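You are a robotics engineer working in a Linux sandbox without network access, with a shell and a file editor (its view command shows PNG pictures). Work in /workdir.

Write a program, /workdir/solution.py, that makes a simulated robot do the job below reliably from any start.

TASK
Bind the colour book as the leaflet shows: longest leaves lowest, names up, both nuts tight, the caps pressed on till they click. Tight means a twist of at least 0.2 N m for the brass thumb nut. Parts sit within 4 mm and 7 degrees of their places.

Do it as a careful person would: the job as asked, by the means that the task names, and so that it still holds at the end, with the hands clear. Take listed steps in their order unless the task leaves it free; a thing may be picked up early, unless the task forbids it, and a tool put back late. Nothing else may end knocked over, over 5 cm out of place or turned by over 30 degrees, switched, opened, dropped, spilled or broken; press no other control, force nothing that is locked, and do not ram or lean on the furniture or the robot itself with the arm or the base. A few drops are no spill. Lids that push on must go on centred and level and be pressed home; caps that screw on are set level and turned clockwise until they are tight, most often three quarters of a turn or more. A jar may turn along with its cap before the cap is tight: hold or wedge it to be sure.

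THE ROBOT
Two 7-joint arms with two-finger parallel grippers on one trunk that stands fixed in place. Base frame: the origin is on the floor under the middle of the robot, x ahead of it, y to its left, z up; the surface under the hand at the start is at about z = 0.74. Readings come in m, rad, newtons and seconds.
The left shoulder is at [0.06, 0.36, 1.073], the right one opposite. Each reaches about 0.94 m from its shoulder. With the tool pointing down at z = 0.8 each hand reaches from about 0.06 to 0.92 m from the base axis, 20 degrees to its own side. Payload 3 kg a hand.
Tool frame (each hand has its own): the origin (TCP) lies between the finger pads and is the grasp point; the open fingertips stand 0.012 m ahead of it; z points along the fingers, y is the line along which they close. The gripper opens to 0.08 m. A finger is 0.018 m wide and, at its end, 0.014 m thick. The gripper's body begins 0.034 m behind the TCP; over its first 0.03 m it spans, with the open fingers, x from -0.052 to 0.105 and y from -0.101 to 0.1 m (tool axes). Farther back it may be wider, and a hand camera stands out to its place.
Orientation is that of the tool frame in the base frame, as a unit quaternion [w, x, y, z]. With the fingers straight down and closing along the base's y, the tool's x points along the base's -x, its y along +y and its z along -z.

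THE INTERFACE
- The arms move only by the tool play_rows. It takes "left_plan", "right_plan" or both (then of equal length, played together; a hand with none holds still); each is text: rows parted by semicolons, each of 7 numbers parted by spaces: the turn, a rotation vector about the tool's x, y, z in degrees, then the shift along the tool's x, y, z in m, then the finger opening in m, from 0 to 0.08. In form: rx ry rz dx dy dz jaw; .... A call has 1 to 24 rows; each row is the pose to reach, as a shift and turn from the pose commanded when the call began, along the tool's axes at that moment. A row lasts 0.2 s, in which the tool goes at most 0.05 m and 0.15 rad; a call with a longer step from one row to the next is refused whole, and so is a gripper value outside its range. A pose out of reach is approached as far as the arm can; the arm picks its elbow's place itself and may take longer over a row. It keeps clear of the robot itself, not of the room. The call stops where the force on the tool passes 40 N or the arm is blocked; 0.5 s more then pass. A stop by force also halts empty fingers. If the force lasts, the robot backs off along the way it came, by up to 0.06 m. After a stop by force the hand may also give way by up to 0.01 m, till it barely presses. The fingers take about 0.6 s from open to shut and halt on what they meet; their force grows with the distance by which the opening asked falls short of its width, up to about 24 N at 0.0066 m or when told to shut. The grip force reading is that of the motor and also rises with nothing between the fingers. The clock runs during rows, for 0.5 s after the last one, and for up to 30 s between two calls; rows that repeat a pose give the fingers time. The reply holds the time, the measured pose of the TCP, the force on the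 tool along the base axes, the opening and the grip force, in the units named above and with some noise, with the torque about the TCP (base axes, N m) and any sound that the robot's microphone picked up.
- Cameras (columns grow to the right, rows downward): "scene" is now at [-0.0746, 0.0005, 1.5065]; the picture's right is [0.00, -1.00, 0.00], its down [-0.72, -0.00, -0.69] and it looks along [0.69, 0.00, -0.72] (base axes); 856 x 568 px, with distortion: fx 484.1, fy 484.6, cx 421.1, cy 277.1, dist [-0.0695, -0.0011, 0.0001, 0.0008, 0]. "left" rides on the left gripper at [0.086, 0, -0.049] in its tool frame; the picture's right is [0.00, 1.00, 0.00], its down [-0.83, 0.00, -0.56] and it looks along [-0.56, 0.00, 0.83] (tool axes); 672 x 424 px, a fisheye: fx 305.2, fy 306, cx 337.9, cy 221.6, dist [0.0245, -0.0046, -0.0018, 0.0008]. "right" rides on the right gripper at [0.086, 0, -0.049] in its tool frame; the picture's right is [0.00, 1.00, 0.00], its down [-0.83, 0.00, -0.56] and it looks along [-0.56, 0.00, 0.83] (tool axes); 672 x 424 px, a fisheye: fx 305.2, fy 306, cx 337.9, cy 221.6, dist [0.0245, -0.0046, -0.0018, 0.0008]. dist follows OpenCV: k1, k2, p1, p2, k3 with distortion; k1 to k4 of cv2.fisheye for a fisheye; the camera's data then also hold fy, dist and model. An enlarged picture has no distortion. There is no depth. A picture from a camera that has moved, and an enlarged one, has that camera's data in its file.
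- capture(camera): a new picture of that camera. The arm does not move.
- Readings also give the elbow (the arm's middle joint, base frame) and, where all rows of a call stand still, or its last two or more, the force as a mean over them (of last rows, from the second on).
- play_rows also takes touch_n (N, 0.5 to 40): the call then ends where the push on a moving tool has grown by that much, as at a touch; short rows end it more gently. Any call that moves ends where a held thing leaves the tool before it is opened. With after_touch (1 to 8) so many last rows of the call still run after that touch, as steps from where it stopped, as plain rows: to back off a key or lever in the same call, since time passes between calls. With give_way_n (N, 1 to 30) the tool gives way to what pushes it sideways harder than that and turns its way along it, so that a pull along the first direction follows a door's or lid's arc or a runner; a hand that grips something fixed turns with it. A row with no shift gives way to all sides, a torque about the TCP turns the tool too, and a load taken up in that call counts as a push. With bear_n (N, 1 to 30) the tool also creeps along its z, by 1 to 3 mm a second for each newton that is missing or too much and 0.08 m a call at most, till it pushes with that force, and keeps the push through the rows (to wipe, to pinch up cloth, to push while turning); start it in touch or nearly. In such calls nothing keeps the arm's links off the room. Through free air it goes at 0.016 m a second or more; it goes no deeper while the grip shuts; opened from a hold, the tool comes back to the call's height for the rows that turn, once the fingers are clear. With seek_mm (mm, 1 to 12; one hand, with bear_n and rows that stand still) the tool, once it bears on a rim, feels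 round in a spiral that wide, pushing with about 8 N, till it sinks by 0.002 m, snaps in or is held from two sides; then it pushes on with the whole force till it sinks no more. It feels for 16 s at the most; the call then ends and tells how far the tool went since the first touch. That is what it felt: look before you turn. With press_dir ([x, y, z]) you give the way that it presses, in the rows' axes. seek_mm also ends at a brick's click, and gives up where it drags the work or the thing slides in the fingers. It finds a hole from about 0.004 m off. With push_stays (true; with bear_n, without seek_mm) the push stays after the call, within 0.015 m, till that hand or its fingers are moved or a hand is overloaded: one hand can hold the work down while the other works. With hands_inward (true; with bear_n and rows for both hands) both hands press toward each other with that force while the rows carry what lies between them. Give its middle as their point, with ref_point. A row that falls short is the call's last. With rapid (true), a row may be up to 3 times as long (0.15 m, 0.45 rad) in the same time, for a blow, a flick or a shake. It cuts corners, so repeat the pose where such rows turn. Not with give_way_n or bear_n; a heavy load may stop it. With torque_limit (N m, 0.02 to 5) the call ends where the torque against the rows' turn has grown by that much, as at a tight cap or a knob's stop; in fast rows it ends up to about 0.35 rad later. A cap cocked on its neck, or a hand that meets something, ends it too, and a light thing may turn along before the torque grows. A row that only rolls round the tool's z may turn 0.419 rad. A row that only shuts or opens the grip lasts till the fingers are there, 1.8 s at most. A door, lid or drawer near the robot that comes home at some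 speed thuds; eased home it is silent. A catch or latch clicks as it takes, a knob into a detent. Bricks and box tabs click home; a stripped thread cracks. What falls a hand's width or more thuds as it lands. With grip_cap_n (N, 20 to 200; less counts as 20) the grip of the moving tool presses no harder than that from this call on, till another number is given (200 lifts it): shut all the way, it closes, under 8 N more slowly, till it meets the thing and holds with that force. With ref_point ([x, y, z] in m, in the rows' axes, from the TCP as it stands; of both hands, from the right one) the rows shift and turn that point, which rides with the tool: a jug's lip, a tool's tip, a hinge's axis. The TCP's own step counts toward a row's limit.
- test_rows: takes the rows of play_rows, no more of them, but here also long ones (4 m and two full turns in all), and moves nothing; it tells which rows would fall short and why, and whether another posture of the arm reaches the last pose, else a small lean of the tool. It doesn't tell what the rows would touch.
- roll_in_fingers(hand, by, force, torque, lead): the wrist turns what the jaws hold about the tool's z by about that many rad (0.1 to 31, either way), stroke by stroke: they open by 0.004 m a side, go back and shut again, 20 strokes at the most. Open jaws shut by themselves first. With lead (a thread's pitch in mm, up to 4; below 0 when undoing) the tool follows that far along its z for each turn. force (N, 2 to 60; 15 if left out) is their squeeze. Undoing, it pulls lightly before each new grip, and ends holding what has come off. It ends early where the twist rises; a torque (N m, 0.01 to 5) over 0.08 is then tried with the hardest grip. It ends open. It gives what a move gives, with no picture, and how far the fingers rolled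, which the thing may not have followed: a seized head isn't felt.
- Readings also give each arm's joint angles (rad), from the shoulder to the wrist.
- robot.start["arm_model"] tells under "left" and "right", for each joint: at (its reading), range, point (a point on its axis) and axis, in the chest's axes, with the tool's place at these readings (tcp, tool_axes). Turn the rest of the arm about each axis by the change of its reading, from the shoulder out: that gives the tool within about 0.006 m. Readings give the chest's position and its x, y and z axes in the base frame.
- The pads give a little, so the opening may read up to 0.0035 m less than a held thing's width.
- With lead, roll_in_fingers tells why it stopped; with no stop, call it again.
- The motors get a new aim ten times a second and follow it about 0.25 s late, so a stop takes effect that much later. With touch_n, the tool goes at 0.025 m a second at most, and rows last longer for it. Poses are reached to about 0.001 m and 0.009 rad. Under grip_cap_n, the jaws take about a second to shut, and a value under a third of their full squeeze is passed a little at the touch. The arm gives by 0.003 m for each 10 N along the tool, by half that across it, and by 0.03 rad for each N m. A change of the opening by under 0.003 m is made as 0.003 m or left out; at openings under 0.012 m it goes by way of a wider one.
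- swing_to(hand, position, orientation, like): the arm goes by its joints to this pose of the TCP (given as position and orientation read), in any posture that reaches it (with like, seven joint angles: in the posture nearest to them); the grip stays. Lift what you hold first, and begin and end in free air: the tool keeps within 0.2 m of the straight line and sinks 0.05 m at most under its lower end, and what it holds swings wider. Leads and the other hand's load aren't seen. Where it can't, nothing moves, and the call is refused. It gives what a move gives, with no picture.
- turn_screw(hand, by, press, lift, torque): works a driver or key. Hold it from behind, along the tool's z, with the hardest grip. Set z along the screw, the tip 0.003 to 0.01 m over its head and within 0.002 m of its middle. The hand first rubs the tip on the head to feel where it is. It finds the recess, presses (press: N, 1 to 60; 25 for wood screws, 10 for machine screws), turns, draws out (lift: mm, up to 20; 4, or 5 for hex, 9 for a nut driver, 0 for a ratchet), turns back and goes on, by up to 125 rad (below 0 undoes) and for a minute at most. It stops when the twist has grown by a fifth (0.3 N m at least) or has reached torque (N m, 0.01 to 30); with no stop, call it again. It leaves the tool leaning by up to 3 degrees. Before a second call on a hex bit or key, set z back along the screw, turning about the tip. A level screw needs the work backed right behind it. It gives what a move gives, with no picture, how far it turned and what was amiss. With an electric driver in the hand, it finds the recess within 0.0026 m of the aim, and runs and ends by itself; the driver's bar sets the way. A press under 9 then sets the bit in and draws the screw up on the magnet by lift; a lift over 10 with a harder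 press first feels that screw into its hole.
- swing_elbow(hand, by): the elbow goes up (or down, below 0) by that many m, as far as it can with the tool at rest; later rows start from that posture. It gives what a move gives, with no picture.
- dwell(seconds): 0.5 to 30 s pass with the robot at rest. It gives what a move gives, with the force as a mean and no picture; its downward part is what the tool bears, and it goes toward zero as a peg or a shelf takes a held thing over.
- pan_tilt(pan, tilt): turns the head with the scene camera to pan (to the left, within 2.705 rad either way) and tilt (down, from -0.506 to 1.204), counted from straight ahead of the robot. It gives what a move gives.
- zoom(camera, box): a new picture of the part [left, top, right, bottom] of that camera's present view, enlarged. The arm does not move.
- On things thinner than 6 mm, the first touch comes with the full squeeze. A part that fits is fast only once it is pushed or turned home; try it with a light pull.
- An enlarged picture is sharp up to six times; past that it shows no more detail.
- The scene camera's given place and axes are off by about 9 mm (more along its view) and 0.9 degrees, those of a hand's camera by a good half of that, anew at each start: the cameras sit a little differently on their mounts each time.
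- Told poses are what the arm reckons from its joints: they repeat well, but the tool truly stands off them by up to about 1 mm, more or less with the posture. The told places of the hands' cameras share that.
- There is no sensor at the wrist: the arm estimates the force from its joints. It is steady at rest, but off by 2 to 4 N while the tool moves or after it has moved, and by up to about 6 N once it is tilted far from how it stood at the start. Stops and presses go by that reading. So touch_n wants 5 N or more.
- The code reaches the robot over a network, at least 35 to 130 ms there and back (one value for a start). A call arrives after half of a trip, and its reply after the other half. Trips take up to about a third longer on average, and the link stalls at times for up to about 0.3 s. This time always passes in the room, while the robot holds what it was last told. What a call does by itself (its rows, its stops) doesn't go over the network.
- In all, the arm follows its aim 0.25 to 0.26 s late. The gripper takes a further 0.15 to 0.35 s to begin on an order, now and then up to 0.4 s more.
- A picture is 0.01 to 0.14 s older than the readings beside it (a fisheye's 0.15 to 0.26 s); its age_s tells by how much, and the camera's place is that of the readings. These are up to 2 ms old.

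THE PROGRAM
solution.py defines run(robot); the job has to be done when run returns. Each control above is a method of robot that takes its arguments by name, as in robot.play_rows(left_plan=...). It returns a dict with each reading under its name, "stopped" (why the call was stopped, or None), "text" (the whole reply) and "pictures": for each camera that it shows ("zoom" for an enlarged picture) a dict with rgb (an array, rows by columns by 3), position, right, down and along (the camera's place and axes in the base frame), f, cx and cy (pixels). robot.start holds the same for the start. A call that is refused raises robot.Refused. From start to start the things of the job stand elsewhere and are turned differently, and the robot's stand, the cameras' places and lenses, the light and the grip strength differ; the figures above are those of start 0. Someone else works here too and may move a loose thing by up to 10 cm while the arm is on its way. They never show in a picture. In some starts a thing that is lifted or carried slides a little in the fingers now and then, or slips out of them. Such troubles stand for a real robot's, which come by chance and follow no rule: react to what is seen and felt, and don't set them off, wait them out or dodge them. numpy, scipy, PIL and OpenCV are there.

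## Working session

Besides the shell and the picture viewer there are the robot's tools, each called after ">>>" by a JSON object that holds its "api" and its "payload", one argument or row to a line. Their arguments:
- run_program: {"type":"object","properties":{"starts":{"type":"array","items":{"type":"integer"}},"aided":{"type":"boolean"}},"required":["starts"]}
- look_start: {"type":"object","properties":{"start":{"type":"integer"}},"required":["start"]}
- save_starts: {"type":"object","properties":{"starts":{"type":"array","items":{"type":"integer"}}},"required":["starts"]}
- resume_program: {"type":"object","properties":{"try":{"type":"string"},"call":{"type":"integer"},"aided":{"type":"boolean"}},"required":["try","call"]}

Start 0 reads:
clock: 0.0
left_position: [0.6024, 0.1937, 1.0499]
left_orientation: [0.0, -0.002, 1.0, -0.001]
left_force: [0.0, 0.0, 0.0]
left_moment: [0.0, 0.0, 0.0]
left_width: 0.0799
left_gripper_force: 0.0
left_joint angles: [0.202, 0.079, 0.096, 2.028, -0.007, 1.035, 0.305]
left_elbow: [0.1631, 0.3308, 1.382]
right_position: [0.6068, -0.3208, 1.0343]
right_orientation: [0.002, 0.002, 1.0, 0.001]
right_force: [0.0, 0.0, 0.0]
right_moment: [0.0, 0.0, 0.0]
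right_width: 0.0799
right_gripper_force: 0.1
right_joint angles: [0.082, 0.038, -0.01, 2.122, 0.002, 0.977, 0.073]
right_elbow: [0.154, -0.3529, 1.386]
chest position: [0.0001, 0.0, 1.073]
chest axes: [[1.0, -0.0002, 0.0], [0.0002, 1.0, 0.0], [0.0, 0.0, 1.0]]
head pan, tilt: [0.005, 0.803]
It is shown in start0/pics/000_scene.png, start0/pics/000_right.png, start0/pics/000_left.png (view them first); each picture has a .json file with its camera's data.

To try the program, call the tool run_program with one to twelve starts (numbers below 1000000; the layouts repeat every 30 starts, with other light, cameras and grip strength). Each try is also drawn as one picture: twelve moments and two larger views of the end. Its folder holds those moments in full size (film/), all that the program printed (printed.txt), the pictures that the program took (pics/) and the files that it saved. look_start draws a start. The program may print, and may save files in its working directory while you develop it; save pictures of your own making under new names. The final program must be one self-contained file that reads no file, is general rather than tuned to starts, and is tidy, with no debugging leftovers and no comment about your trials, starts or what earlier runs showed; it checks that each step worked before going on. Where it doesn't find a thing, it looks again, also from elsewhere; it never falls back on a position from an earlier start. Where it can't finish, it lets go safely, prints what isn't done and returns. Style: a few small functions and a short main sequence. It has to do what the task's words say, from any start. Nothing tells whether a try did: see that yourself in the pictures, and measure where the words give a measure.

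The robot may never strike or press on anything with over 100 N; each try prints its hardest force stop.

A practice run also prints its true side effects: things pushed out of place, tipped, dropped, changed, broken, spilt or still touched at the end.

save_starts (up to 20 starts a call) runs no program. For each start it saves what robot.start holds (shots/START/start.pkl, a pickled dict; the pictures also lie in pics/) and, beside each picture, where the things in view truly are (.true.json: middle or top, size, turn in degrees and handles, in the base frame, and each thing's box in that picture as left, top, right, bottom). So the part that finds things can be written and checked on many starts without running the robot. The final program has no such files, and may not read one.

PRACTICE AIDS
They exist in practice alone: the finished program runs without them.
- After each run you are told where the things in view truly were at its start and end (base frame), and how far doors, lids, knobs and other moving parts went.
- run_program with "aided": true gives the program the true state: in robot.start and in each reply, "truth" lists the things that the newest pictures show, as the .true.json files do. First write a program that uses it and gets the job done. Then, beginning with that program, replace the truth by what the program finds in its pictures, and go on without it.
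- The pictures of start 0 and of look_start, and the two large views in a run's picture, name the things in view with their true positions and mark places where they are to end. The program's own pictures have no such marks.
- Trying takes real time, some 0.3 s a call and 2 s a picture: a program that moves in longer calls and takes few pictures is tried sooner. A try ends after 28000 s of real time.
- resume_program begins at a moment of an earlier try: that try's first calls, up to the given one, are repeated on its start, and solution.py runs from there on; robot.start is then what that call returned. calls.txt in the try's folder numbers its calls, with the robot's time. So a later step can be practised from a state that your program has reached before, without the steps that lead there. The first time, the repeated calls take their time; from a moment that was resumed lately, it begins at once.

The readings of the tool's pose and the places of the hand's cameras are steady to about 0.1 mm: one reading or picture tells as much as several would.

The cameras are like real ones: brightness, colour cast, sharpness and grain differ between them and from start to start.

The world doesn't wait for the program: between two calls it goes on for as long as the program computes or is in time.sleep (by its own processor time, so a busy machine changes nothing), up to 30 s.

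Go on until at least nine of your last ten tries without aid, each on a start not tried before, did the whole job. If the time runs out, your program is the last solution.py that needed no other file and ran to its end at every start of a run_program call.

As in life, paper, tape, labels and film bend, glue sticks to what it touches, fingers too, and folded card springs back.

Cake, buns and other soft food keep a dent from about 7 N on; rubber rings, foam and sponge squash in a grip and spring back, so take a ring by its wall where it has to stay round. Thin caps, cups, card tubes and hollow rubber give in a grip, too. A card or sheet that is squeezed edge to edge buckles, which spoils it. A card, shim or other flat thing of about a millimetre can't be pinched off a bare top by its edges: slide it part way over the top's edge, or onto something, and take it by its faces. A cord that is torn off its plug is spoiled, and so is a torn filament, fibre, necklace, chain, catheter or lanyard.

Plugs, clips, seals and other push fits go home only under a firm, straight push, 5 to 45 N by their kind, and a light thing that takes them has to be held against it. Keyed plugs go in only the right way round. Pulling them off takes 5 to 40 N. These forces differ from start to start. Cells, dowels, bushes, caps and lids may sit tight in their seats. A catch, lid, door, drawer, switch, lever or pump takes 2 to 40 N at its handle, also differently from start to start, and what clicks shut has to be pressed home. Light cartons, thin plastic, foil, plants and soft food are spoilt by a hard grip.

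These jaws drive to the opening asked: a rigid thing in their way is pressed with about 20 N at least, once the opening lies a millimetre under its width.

```bash
cd /workdir; ls -laR . | head -50; cat start0/pics/*.json; nproc; free -g; python3 -c "import cv2, scipy, numpy; print(cv2.__version__, scipy.__version__, numpy.__version__)"
```

```text
.:
total 16
drwxr-xr-x  4 agent agent 4096 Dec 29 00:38 .
drwxr-xr-x 22 root  root  4096 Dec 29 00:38 ..
drwxr-xr-x  2 agent agent 4096 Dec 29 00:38 pics
drwxr-xr-x  3 agent agent 4096 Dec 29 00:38 start0

./pics:
total 8
drwxr-xr-x 2 agent agent 4096 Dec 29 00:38 .
drwxr-xr-x 4 agent agent 4096 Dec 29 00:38 ..

./start0:
total 12
drwxr-xr-x 3 agent agent 4096 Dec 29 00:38 .
drwxr-xr-x 4 agent agent 4096 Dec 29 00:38 ..
drwxr-xr-x 2 agent agent 4096 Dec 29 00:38 pics

./start0/pics:
total 1532
drwxr-xr-x 2 agent agent   4096 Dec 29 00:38 .
drwxr-xr-x 3 agent agent   4096 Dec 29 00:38 ..
-rw-r--r-- 1 agent agent    273 Jan  1  1970 000_left.json
-rw-r--r-- 1 agent agent 451364 Jan  1  1970 000_left.png
-rw-r--r-- 1 agent agent    271 Jan  1  1970 000_right.json
-rw-r--r-- 1 agent agent 439804 Jan  1  1970 000_right.png
-rw-r--r-- 1 agent agent    274 Jan  1  1970 000_scene.json
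-rw-r--r-- 1 agent agent 649048 Jan  1  1970 000_scene.png
{"position": [0.5167, 0.1931, 1.0981], "right": [-0.0052, 1.0, -0.0014], "down": [0.8269, 0.0052, 0.5623], "along": [0.5623, 0.0017, -0.8269], "f": 305.2, "cx": 337.9, "cy": 221.6, "fy": 306.0, "dist": [0.0245, -0.0046, -0.0018, 0.0008], "model": "fisheye", "age_s": 0.182}{"position": [0.521, -0.3198, 1.0835], "right": [0.0011, 1.0, 0.0021], "down": [0.8242, -0.002, 0.5662], "along": [0.5662, 0.0011, -0.8242], "f": 305.2, "cx": 337.9, "cy": 221.6, "fy": 306.0, "dist": [0.0245, -0.0046, -0.0018, 0.0008], "model": "fisheye", "age_s": 0.199}{"position": [-0.0746, 0.0005, 1.5065], "right": [0.0046, -1.0, 0.0], "down": [-0.7192, -0.0033, -0.6947], "along": [0.6947, 0.0032, -0.7193], "f": 484.1, "cx": 421.1, "cy": 277.1, "fy": 484.6, "dist": [-0.0695, -0.0011, 0.0001, 0.0008, 0], "model": "radial", "age_s": 0.05}2
               total        used        free      shared  buff/cache   available
Mem:               3           0           3           0           0           3
Swap:              0           0           0
4.12.0 1.16.1 2.3.5
```

View /workdir/start0/pics/000_scene.png

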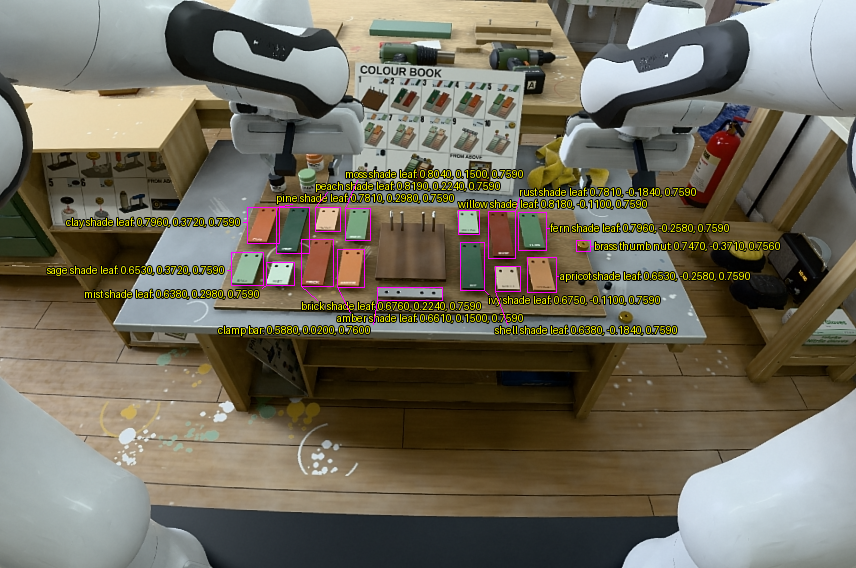

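View /workdir/start0/pics/000_right.png

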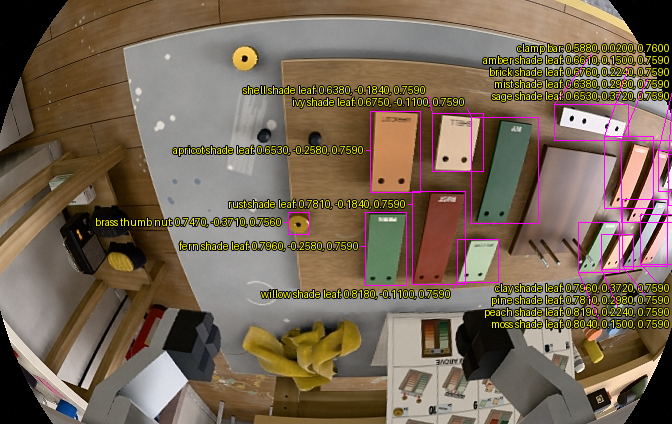

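View /workdir/start0/pics/000_left.png

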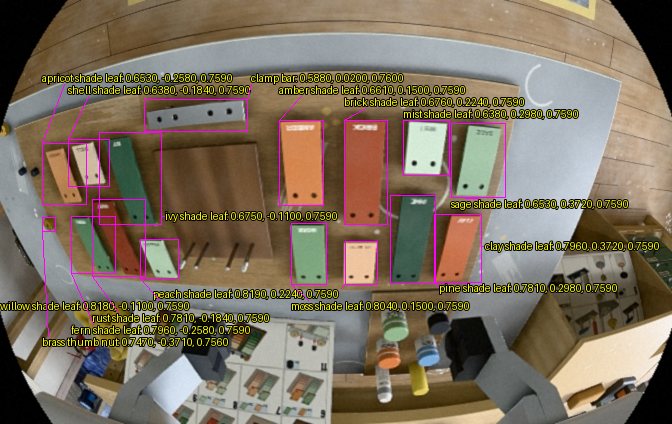

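```bash
cd /workdir; cat > solution.py <<'EOF'
import numpy as np
def run(robot):
    print(robot.start.keys())
    print(robot.start['text'])
    print(robot.start.get('truth'))
    print(robot.start['arm_model'])
    r=robot.zoom(camera='scene', box=[345,55,535,200])
    print(r['text'])
    r=robot.zoom(camera='scene', box=[350,60,440,130])
    r=robot.zoom(camera='scene', box=[435,60,530,130])
    r=robot.zoom(camera='scene', box=[350,115,440,190])
    r=robot.zoom(camera='scene', box=[435,115,530,190])
    r=robot.zoom(camera='scene', box=[345,200,485,310])
    r=robot.zoom(camera='scene', box=[520,220,660,335])
    r=robot.zoom(camera='scene', box=[225,195,375,300])
    print({k:(v if k!='rgb' else v.shape) for k,v in r['pictures']['zoom'].items()})
EOF
```

```text
(no output)
```

>>> {"api": "run_program", "payload": {
  "starts": [0],
  "aided": true
}}

```text
start 0: the program ran to its end; ended at 1 s after 8 calls; force stops 0; side effects: none; picture: runs/001_start0/film.png
truly, at the start (base frame, m): clay shade leaf middle [0.796, 0.372, 0.759], turned -90.0 degrees; sage shade leaf middle [0.653, 0.372, 0.759], turned -90.0 degrees; pine shade leaf middle [0.781, 0.298, 0.759], turned -90.0 degrees; mist shade leaf middle [0.638, 0.298, 0.759], turned -90.0 degrees; peach shade leaf middle [0.819, 0.224, 0.759], turned -90.0 degrees; brick shade leaf middle [0.676, 0.224, 0.759], turned -90.0 degrees; moss shade leaf middle [0.804, 0.15, 0.759], turned -90.0 degrees; amber shade leaf middle [0.661, 0.15, 0.759], turned -90.0 degrees; willow shade leaf middle [0.818, -0.11, 0.759], turned -90.0 degrees; ivy shade leaf middle [0.675, -0.11, 0.759], turned -90.0 degrees; rust shade leaf middle [0.781, -0.184, 0.759], turned -90.0 degrees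; shell shade leaf middle [0.638, -0.184, 0.759], turned -90.0 degrees; fern shade leaf middle [0.796, -0.258, 0.759], turned -90.0 degrees; apricot shade leaf middle [0.653, -0.258, 0.759], turned -90.0 degrees; clamp bar middle [0.588, 0.02, 0.76], turned -90.0 degrees; brass thumb nut middle [0.747, -0.371, 0.756], turned 157.0 degrees
truly, at the end (base frame, m): clay shade leaf middle [0.796, 0.372, 0.759], turned -90.0 degrees; sage shade leaf middle [0.653, 0.372, 0.759], turned -90.0 degrees; pine shade leaf middle [0.781, 0.298, 0.759], turned -90.0 degrees; mist shade leaf middle [0.638, 0.298, 0.759], turned -90.0 degrees; peach shade leaf middle [0.819, 0.224, 0.759], turned -90.0 degrees; brick shade leaf middle [0.676, 0.224, 0.759], turned -90.0 degrees; moss shade leaf middle [0.804, 0.15, 0.759], turned -90.0 degrees; amber shade leaf middle [0.661, 0.15, 0.759], turned -90.0 degrees; willow shade leaf middle [0.818, -0.11, 0.759], turned -90.0 degrees; ivy shade leaf middle [0.675, -0.11, 0.759], turned -90.0 degrees; rust shade leaf middle [0.781, -0.184, 0.759], turned -90.0 degrees; shell shade leaf middle [0.638, -0.184, 0.759], turned -90.0 degrees; fern shade leaf middle [0.796, -0.258, 0.759], turned -90.0 degrees; apricot shade leaf middle [0.653, -0.258, 0.759], turned -90.0 degrees; clamp bar middle [0.588, 0.02, 0.76], turned -90.0 degrees; brass thumb nut middle [0.747, -0.371, 0.756], turned 157.0 degrees
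[0.757, 0.762]}, {'name': 'fern shade leaf', 'centre': [0.796, -0.258, 0.759], 'size': [0.046, 0.126, 0.005], 'yaw': -90.0, 'tilt': 0, 'foot_top_z': [0.757, 0.762]}, {'name': 'apricot shade leaf', 'centre': [0.653, -0.258, 0.759], 'size': [0.046, 0.096, 0.005], 'yaw': -90.0, 'tilt': 0, 'foot_top_z': [0.757, 0.762]}, {'name': 'clamp bar', 'centre': [0.588, 0.02, 0.76], 'size': [0.132, 0.024, 0.007], 'yaw': -90.0, 'tilt': 0, 'foot_top_z': [0.757, 0.764]}, {'name': 'brass thumb nut', 'centre': [0.747, -0.371, 0.756], 'size': [0.027, 0.027, 0.015], 'yaw': 157.0, 'tilt': 0, 'foot_top_z': [0.749, 0.764]}]
{'left': {'at': [0.20246, 0.07854, 0.09599, 2.02755, -0.00646, 1.03568, 0.30526], 'range': [[-2.86234, 2.86234], [-1.72788, 1.72788], [-2.86234, 2.86234], [0.10472, 3.03687], [-2.86234, 2.86234], [-0.57596, 3.12414], [-3.64774, 2.07694]], 'point': [[0.06, 0.36, 0.0], [0.06, 0.36, 0.0], [0.0843, 0.355, 0.315], [0.1629, 0.3308, 0.3086], [0.5186, 0.2205, 0.1837], [0.5186, 0.2205, 0.1837], [0.6026, 0.1941, 0.0768]], 'axis': [[0.0, 0.0, -1.0], [0.2011, 0.9796, 0.0], [-0.0769, 0.0158, -0.9969], [0.2938, 0.9558, -0.0075], [-0.8211, 0.2564, 0.5099], [0.297, 0.9549, -0.002], [0.0005, 0.0019, 1.0]], 'slides': [False, False, False, False, False, False, False], 'tcp': [0.6025, 0.1939, -0.0232], 'tool_axes': [[-1.0, -0.0037, 0.0005], [-0.0037, 1.0, -0.0019], [-0.0005, -0.0019, -1.0]]}, 'right': {'at': [0.08133, 0.0377, -0.00995, 2.12232, 0.00192, 0.97721, 0.07295], 'range': [[-2.86234, 2.86234], [-1.72788, 1.72788], [-2.86234, 2.86234], [0.10472, 3.03687], [-2.86234, 2.86234], [-0.57596, 3.12414], [-3.64774, 2.07694]], 'point': [[0.06, -0.36, 0.0], [0.06, -0.36, 0.0], [0.0719, -0.359, 0.3158], [0.1541, -0.3531, 0.3127], [0.5183, -0.3271, 0.1678], [0.5183, -0.3271, 0.1678], [0.6065, -0.3208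, 0.0612]], 'axis': [[0.0, 0.0, 1.0], [-0.0813, 0.9967, 0.0], [0.0375, 0.0031, 0.9993], [-0.0714, 0.9975, -0.0004], [0.8292, 0.0591, -0.5558], [-0.0704, 0.9975, 0.0012], [0.0042, 0.0015, -1.0]], 'slides': [False, False, False, False, False, False, False], 'tcp': [0.6069, -0.3206, -0.0388], 'tool_axes': [[-1.0, 0.0026, -0.0042], [0.0026, 1.0, 0.0015], [0.0042, 0.0015, -1.0]]}}
3.81 times; it has an f, cx and cy of its own
{'position': array([-7.4600e-02,  5.0000e-04,  1.5065e+00]), 'right': array([ 0.0048, -1.    ,  0.    ]), 'down': array([-0.7192, -0.0034, -0.6947]), 'along': array([ 0.6947,  0.0033, -0.7193]), 'f': 2587.5, 'cx': 1083.2, 'cy': 444.6, 'age_s': 0.028, 'rgb': (569, 856, 3)}
```

>>> {"api": "save_starts", "payload": {
  "starts": [0,1,2,3,4,5,6,7,8,9,10,11]
}}

```text
shots/0: start.pkl, pics/000_scene.true.json, pics/000_right.true.json, pics/000_left.true.json
shots/1: start.pkl, pics/000_scene.true.json, pics/000_right.true.json, pics/000_left.true.json
shots/2: start.pkl, pics/000_scene.true.json, pics/000_right.true.json, pics/000_left.true.json
shots/3: start.pkl, pics/000_scene.true.json, pics/000_right.true.json, pics/000_left.true.json
shots/4: start.pkl, pics/000_scene.true.json, pics/000_right.true.json, pics/000_left.true.json
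shots/5: start.pkl, pics/000_scene.true.json, pics/000_right.true.json, pics/000_left.true.json
shots/6: start.pkl, pics/000_scene.true.json, pics/000_right.true.json, pics/000_left.true.json
shots/7: start.pkl, pics/000_scene.true.json, pics/000_right.true.json, pics/000_left.true.json
shots/8: start.pkl, pics/000_scene.true.json, pics/000_right.true.json, pics/000_left.true.json
shots/9: start.pkl, pics/000_scene.true.json, pics/000_right.true.json, pics/000_left.true.json
shots/10: start.pkl, pics/000_scene.true.json, pics/000_right.true.json, pics/000_left.true.json
shots/11: start.pkl, pics/000_scene.true.json, pics/000_right.true.json, pics/000_left.true.json
```

```bash
cd /workdir; ls -R runs/001_start0; cat runs/001_start0/printed.txt | head -c 7000; cat runs/001_start0/calls.txt; cat shots/0/pics/000_scene.true.json
```

```text
runs/001_start0:
calls.txt
film
film.png
pics
printed.txt
solution.py

runs/001_start0/film:
00_0s.png
01_0s.png
02_0s.png
03_0s.png
04_0s.png
05_0s.png
06_1s.png
07_1s.png
08_1s.png
09_1s.png
10_1s.png
11_1s.png

runs/001_start0/pics:
000_left.json
000_left.png
000_right.json
000_right.png
000_scene.json
000_scene.png
001_zoom.json
001_zoom.png
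002_zoom.json
002_zoom.png
003_zoom.json
003_zoom.png
004_zoom.json
004_zoom.png
005_zoom.json
005_zoom.png
006_zoom.json
006_zoom.png
007_zoom.json
007_zoom.png
008_zoom.json
008_zoom.png
dict_keys(['stopped', 'text', 'clock', 'left_position', 'left_orientation', 'left_force', 'left_moment', 'left_width', 'left_gripper_force', 'left_joint angles', 'left_elbow', 'right_position', 'right_orientation', 'right_force', 'right_moment', 'right_width', 'right_gripper_force', 'right_joint angles', 'right_elbow', 'chest position', 'chest axes', 'head pan, tilt', 'truth', 'pictures', 'arm_model'])
clock: 0.0
left_position: [0.6024, 0.1937, 1.0499]
left_orientation: [0.0, -0.002, 1.0, -0.001]
left_force: [0.0, 0.0, 0.0]
left_moment: [0.0, 0.0, 0.0]
left_width: 0.0799
left_gripper_force: 0.0
left_joint angles: [0.202, 0.079, 0.096, 2.028, -0.007, 1.035, 0.305]
left_elbow: [0.1631, 0.3308, 1.382]
right_position: [0.6068, -0.3208, 1.0343]
right_orientation: [0.002, 0.002, 1.0, 0.001]
right_force: [0.0, 0.0, 0.0]
right_moment: [0.0, 0.0, 0.0]
right_width: 0.0799
right_gripper_force: 0.1
right_joint angles: [0.082, 0.038, -0.01, 2.122, 0.002, 0.977, 0.073]
right_elbow: [0.154, -0.3529, 1.386]
chest position: [0.0001, 0.0, 1.073]
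chest axes: [[1.0, -0.0002, 0.0], [0.0002, 1.0, 0.0], [0.0, 0.0, 1.0]]
head pan, tilt: [0.005, 0.803]
[{'name': 'clay shade leaf', 'centre': [0.796, 0.372, 0.759], 'size': [0.046, 0.126, 0.005], 'yaw': -90.0, 'tilt': 0, 'foot_top_z': [0.757, 0.762]}, {'name': 'sage shade leaf', 'centre': [0.653, 0.372, 0.759], 'size': [0.046, 0.096, 0.005], 'yaw': -90.0, 'tilt': 0, 'foot_top_z': [0.757, 0.762]}, {'name': 'pine shade leaf', 'centre': [0.781, 0.298, 0.759], 'size': [0.046, 0.156, 0.005], 'yaw': -90.0, 'tilt': 0, 'foot_top_z': [0.757, 0.762]}, {'name': 'mist shade leaf', 'centre': [0.638, 0.298, 0.759], 'size': [0.046, 0.066, 0.005], 'yaw': -90.0, 'tilt': 0, 'foot_top_z': [0.757, 0.762]}, {'name': 'peach shade leaf', 'centre': [0.819, 0.224, 0.759], 'size': [0.046, 0.081, 0.005], 'yaw': -90.0, 'tilt': 0, 'foot_top_z': [0.757, 0.762]}, {'name': 'brick shade leaf', 'centre': [0.676, 0.224, 0.759], 'size': [0.046, 0.141, 0.005], 'yaw': -90.0, 'tilt': 0, 'foot_top_z': [0.757, 0.762]}, {'name': 'moss shade leaf', 'centre': [0.804, 0.15, 0.759], 'size': [0.046, 0.111, 0.005], 'yaw': -90.0, 'tilt': 0, 'foot_top_z': [0.757, 0.762]}, {'name': 'amber shade leaf', 'centre': [0.661, 0.15, 0.759], 'size': [0.046, 0.111, 0.005], 'yaw': -90.0, 'tilt': 0, 'foot_top_z': [0.757, 0.762]}, {'name': 'willow shade leaf', 'centre': [0.818, -0.11, 0.759], 'size': [0.046, 0.081, 0.005], 'yaw': -90.0, 'tilt': 0, 'foot_top_z': [0.757, 0.762]}, {'name': 'ivy shade leaf', 'centre': [0.675, -0.11, 0.759], 'size': [0.046, 0.141, 0.005], 'yaw': -90.0, 'tilt': 0, 'foot_top_z': [0.757, 0.762]}, {'name': 'rust shade leaf', 'centre': [0.781, -0.184, 0.759], 'size': [0.046, 0.156, 0.005], 'yaw': -90.0, 'tilt': 0, 'foot_top_z': [0.757, 0.762]}, {'name': 'shell shade leaf', 'centre': [0.638, -0.184, 0.759], 'size':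 [0.046, 0.066, 0.005], 'yaw': -90.0, 'tilt': 0, 'foot_top_z': [0.757, 0.762]}, {'name': 'fern shade leaf', 'centre': [0.796, -0.258, 0.759], 'size': [0.046, 0.126, 0.005], 'yaw': -90.0, 'tilt': 0, 'foot_top_z': [0.757, 0.762]}, {'name': 'apricot shade leaf', 'centre': [0.653, -0.258, 0.759], 'size': [0.046, 0.096, 0.005], 'yaw': -90.0, 'tilt': 0, 'foot_top_z': [0.757, 0.762]}, {'name': 'clamp bar', 'centre': [0.588, 0.02, 0.76], 'size': [0.132, 0.024, 0.007], 'yaw': -90.0, 'tilt': 0, 'foot_top_z': [0.757, 0.764]}, {'name': 'brass thumb nut', 'centre': [0.747, -0.371, 0.756], 'size': [0.027, 0.027, 0.015], 'yaw': 157.0, 'tilt': 0, 'foot_top_z': [0.749, 0.764]}]
{'left': {'at': [0.20246, 0.07854, 0.09599, 2.02755, -0.00646, 1.03568, 0.30526], 'range': [[-2.86234, 2.86234], [-1.72788, 1.72788], [-2.86234, 2.86234], [0.10472, 3.03687], [-2.86234, 2.86234], [-0.57596, 3.12414], [-3.64774, 2.07694]], 'point': [[0.06, 0.36, 0.0], [0.06, 0.36, 0.0], [0.0843, 0.355, 0.315], [0.1629, 0.3308, 0.3086], [0.5186, 0.2205, 0.1837], [0.5186, 0.2205, 0.1837], [0.6026, 0.1941, 0.0768]], 'axis': [[0.0, 0.0, -1.0], [0.2011, 0.9796, 0.0], [-0.0769, 0.0158, -0.9969], [0.2938, 0.9558, -0.0075], [-0.8211, 0.2564, 0.5099], [0.297, 0.9549, -0.002], [0.0005, 0.0019, 1.0]], 'slides': [False, False, False, False, False, False, False], 'tcp': [0.6025, 0.1939, -0.0232], 'tool_axes': [[-1.0, -0.0037, 0.0005], [-0.0037, 1.0, -0.0019], [-0.0005, -0.0019, -1.0]]}, 'right': {'at': [0.08133, 0.0377, -0.00995, 2.12232, 0.00192, 0.97721, 0.07295], 'range': [[-2.86234, 2.86234], [-1.72788, 1.72788], [-2.86234, 2.86234], [0.10472, 3.03687], [-2.86234, 2.86234], [-0.57596, 3.12414], [-3.64774, 2.07694]], 'point': [[0.06, -0.36, 0.0], [0.06, -0.36, 0.0], [0.0719, -0.359, 0.3158], [0.1541, -0.3531, 0.3127], [0.5183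, -0.3271, 0.1678], [0.5183, -0.3271, 0.1678], [0.6065, -0.3208, 0.0612]], 'axis': [[0.0, 0.0, 1.0], [-0.0813, 0.9967, 0.0], [0.0375, 0.0031, 0.9993], [-0.0714, 0.9975, -0.0004], [0.8292, 0.0591, -0.5558], [-0.0704, 0.9975, 0.0012], [0.0042, 0.0015, -1.0]], 'slides': [False, False, False, False, False, False, False], 'tcp': [0.6069, -0.3206, -0.0388], 'tool_axes': [[-1.0, 0.0026, -0.0042], [0.0026, 1.0, 0.0015], [0.0042, 0.0015, -1.0]]}}
3.81 times; it has an f, cx and cy of its own
{'position': array([-7.4600e-02,  5.0000e-04,  1.5065e+00]), 'right': array([ 0.0048, -1.    ,  0.    ]), 'down': array([-0.7192, -0.0034, -0.6947]), 'along': array([ 0.6947,  0.0033, -0.7193]), 'f': 2587.5, 'cx': 1083.2, 'cy': 444.6, 'age_s': 0.028, 'rgb': (569, 856, 3)}
1 0.1 s zoom
2 0.2 s zoom
3 0.3 s zoom
4 0.4 s zoom
5 0.6 s zoom
6 0.7 s zoom
7 0.8 s zoom
8 0.9 s zoom
{"time_s": 0.0, "things": [{"name": "clay shade leaf", "centre": [0.796, 0.372, 0.759], "size": [0.046, 0.126, 0.005], "yaw": -90.0, "tilt": 0, "foot_top_z": [0.757, 0.762], "box": [247, 207, 279, 243]}, {"name": "sage shade leaf", "centre": [0.653, 0.372, 0.759], "size": [0.046, 0.096, 0.005], "yaw": -90.0, "tilt": 0, "foot_top_z": [0.757, 0.762], "box": [231, 252, 263, 285]}, {"name": "pine shade leaf", "centre": [0.781, 0.298, 0.759], "size": [0.046, 0.156, 0.005], "yaw": -90.0, "tilt": 0, "foot_top_z": [0.757, 0.762], "box": [276, 207, 309, 253]}, {"name": "mist shade leaf", "centre": [0.638, 0.298, 0.759], "size": [0.046, 0.066, 0.005], "yaw": -90.0, "tilt": 0, "foot_top_z": [0.757, 0.762], "box": [266, 262, 294, 285]}, {"name": "peach shade leaf", "centre": [0.819, 0.224, 0.759], "size": [0.046, 0.081, 0.005], "yaw": -90.0, "tilt": 0, "foot_top_z": [0.757, 0.762], "box": [315, 207, 340, 231]}, {"name": "brick shade leaf",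 "centre": [0.676, 0.224, 0.759], "size": [0.046, 0.141, 0.005], "yaw": -90.0, "tilt": 0, "foot_top_z": [0.757, 0.762], "box": [301, 239, 333, 286]}, {"name": "moss shade leaf", "centre": [0.804, 0.15, 0.759], "size": [0.046, 0.111, 0.005], "yaw": -90.0, "tilt": 0, "foot_top_z": [0.757, 0.762], "box": [345, 208, 370, 240]}, {"name": "amber shade leaf", "centre": [0.661, 0.15, 0.759], "size": [0.046, 0.111, 0.005], "yaw": -90.0, "tilt": 0, "foot_top_z": [0.757, 0.762], "box": [337, 249, 364, 287]}, {"name": "willow shade leaf", "centre": [0.818, -0.11, 0.759], "size": [0.046, 0.081, 0.005], "yaw": -90.0, "tilt": 0, "foot_top_z": [0.757, 0.762], "box": [458, 210, 479, 234]}, {"name": "ivy shade leaf", "centre": [0.675, -0.11, 0.759], "size": [0.046, 0.141, 0.005], "yaw": -90.0, "tilt": 0, "foot_top_z": [0.757, 0.762], "box": [460, 242, 484, 290]}, {"name": "rust shade leaf", "centre": [0.781, -0.184, 0.759], "size": [0.046, 0.156, 0.005], "yaw": -90.0, "tilt": 0, "foot_top_z": [0.757, 0.762], "box": [488, 211, 515, 258]}, {"name": "shell shade leaf", "centre": [0.638, -0.184, 0.759], "size": [0.046, 0.066, 0.005], "yaw": -90.0, "tilt": 0, "foot_top_z": [0.757, 0.762], "box": [495, 266, 520, 291]}, {"name": "fern shade leaf", "centre": [0.796, -0.258, 0.759], "size": [0.046, 0.126, 0.005], "yaw": -90.0, "tilt": 0, "foot_top_z": [0.757, 0.762], "box": [518, 212, 546, 250]}, {"name": "apricot shade leaf", "centre": [0.653, -0.258, 0.759], "size": [0.046, 0.096, 0.005], "yaw": -90.0, "tilt": 0, "foot_top_z": [0.757, 0.762], "box": [527, 257, 556, 292]}, {"name": "clamp bar", "centre": [0.588, 0.02, 0.76], "size": [0.132, 0.024, 0.007], "yaw": -90.0, "tilt": 0, "foot_top_z": [0.757, 0.764], "box": [377, 287, 442, 300]}, {"name": "brass thumb nut", "centre": [0.747, -0.371, 0.756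], "size": [0.027, 0.027, 0.015], "yaw": 157.0, "tilt": 0, "foot_top_z": [0.749, 0.764], "box": [576, 240, 590, 251]}]}
```

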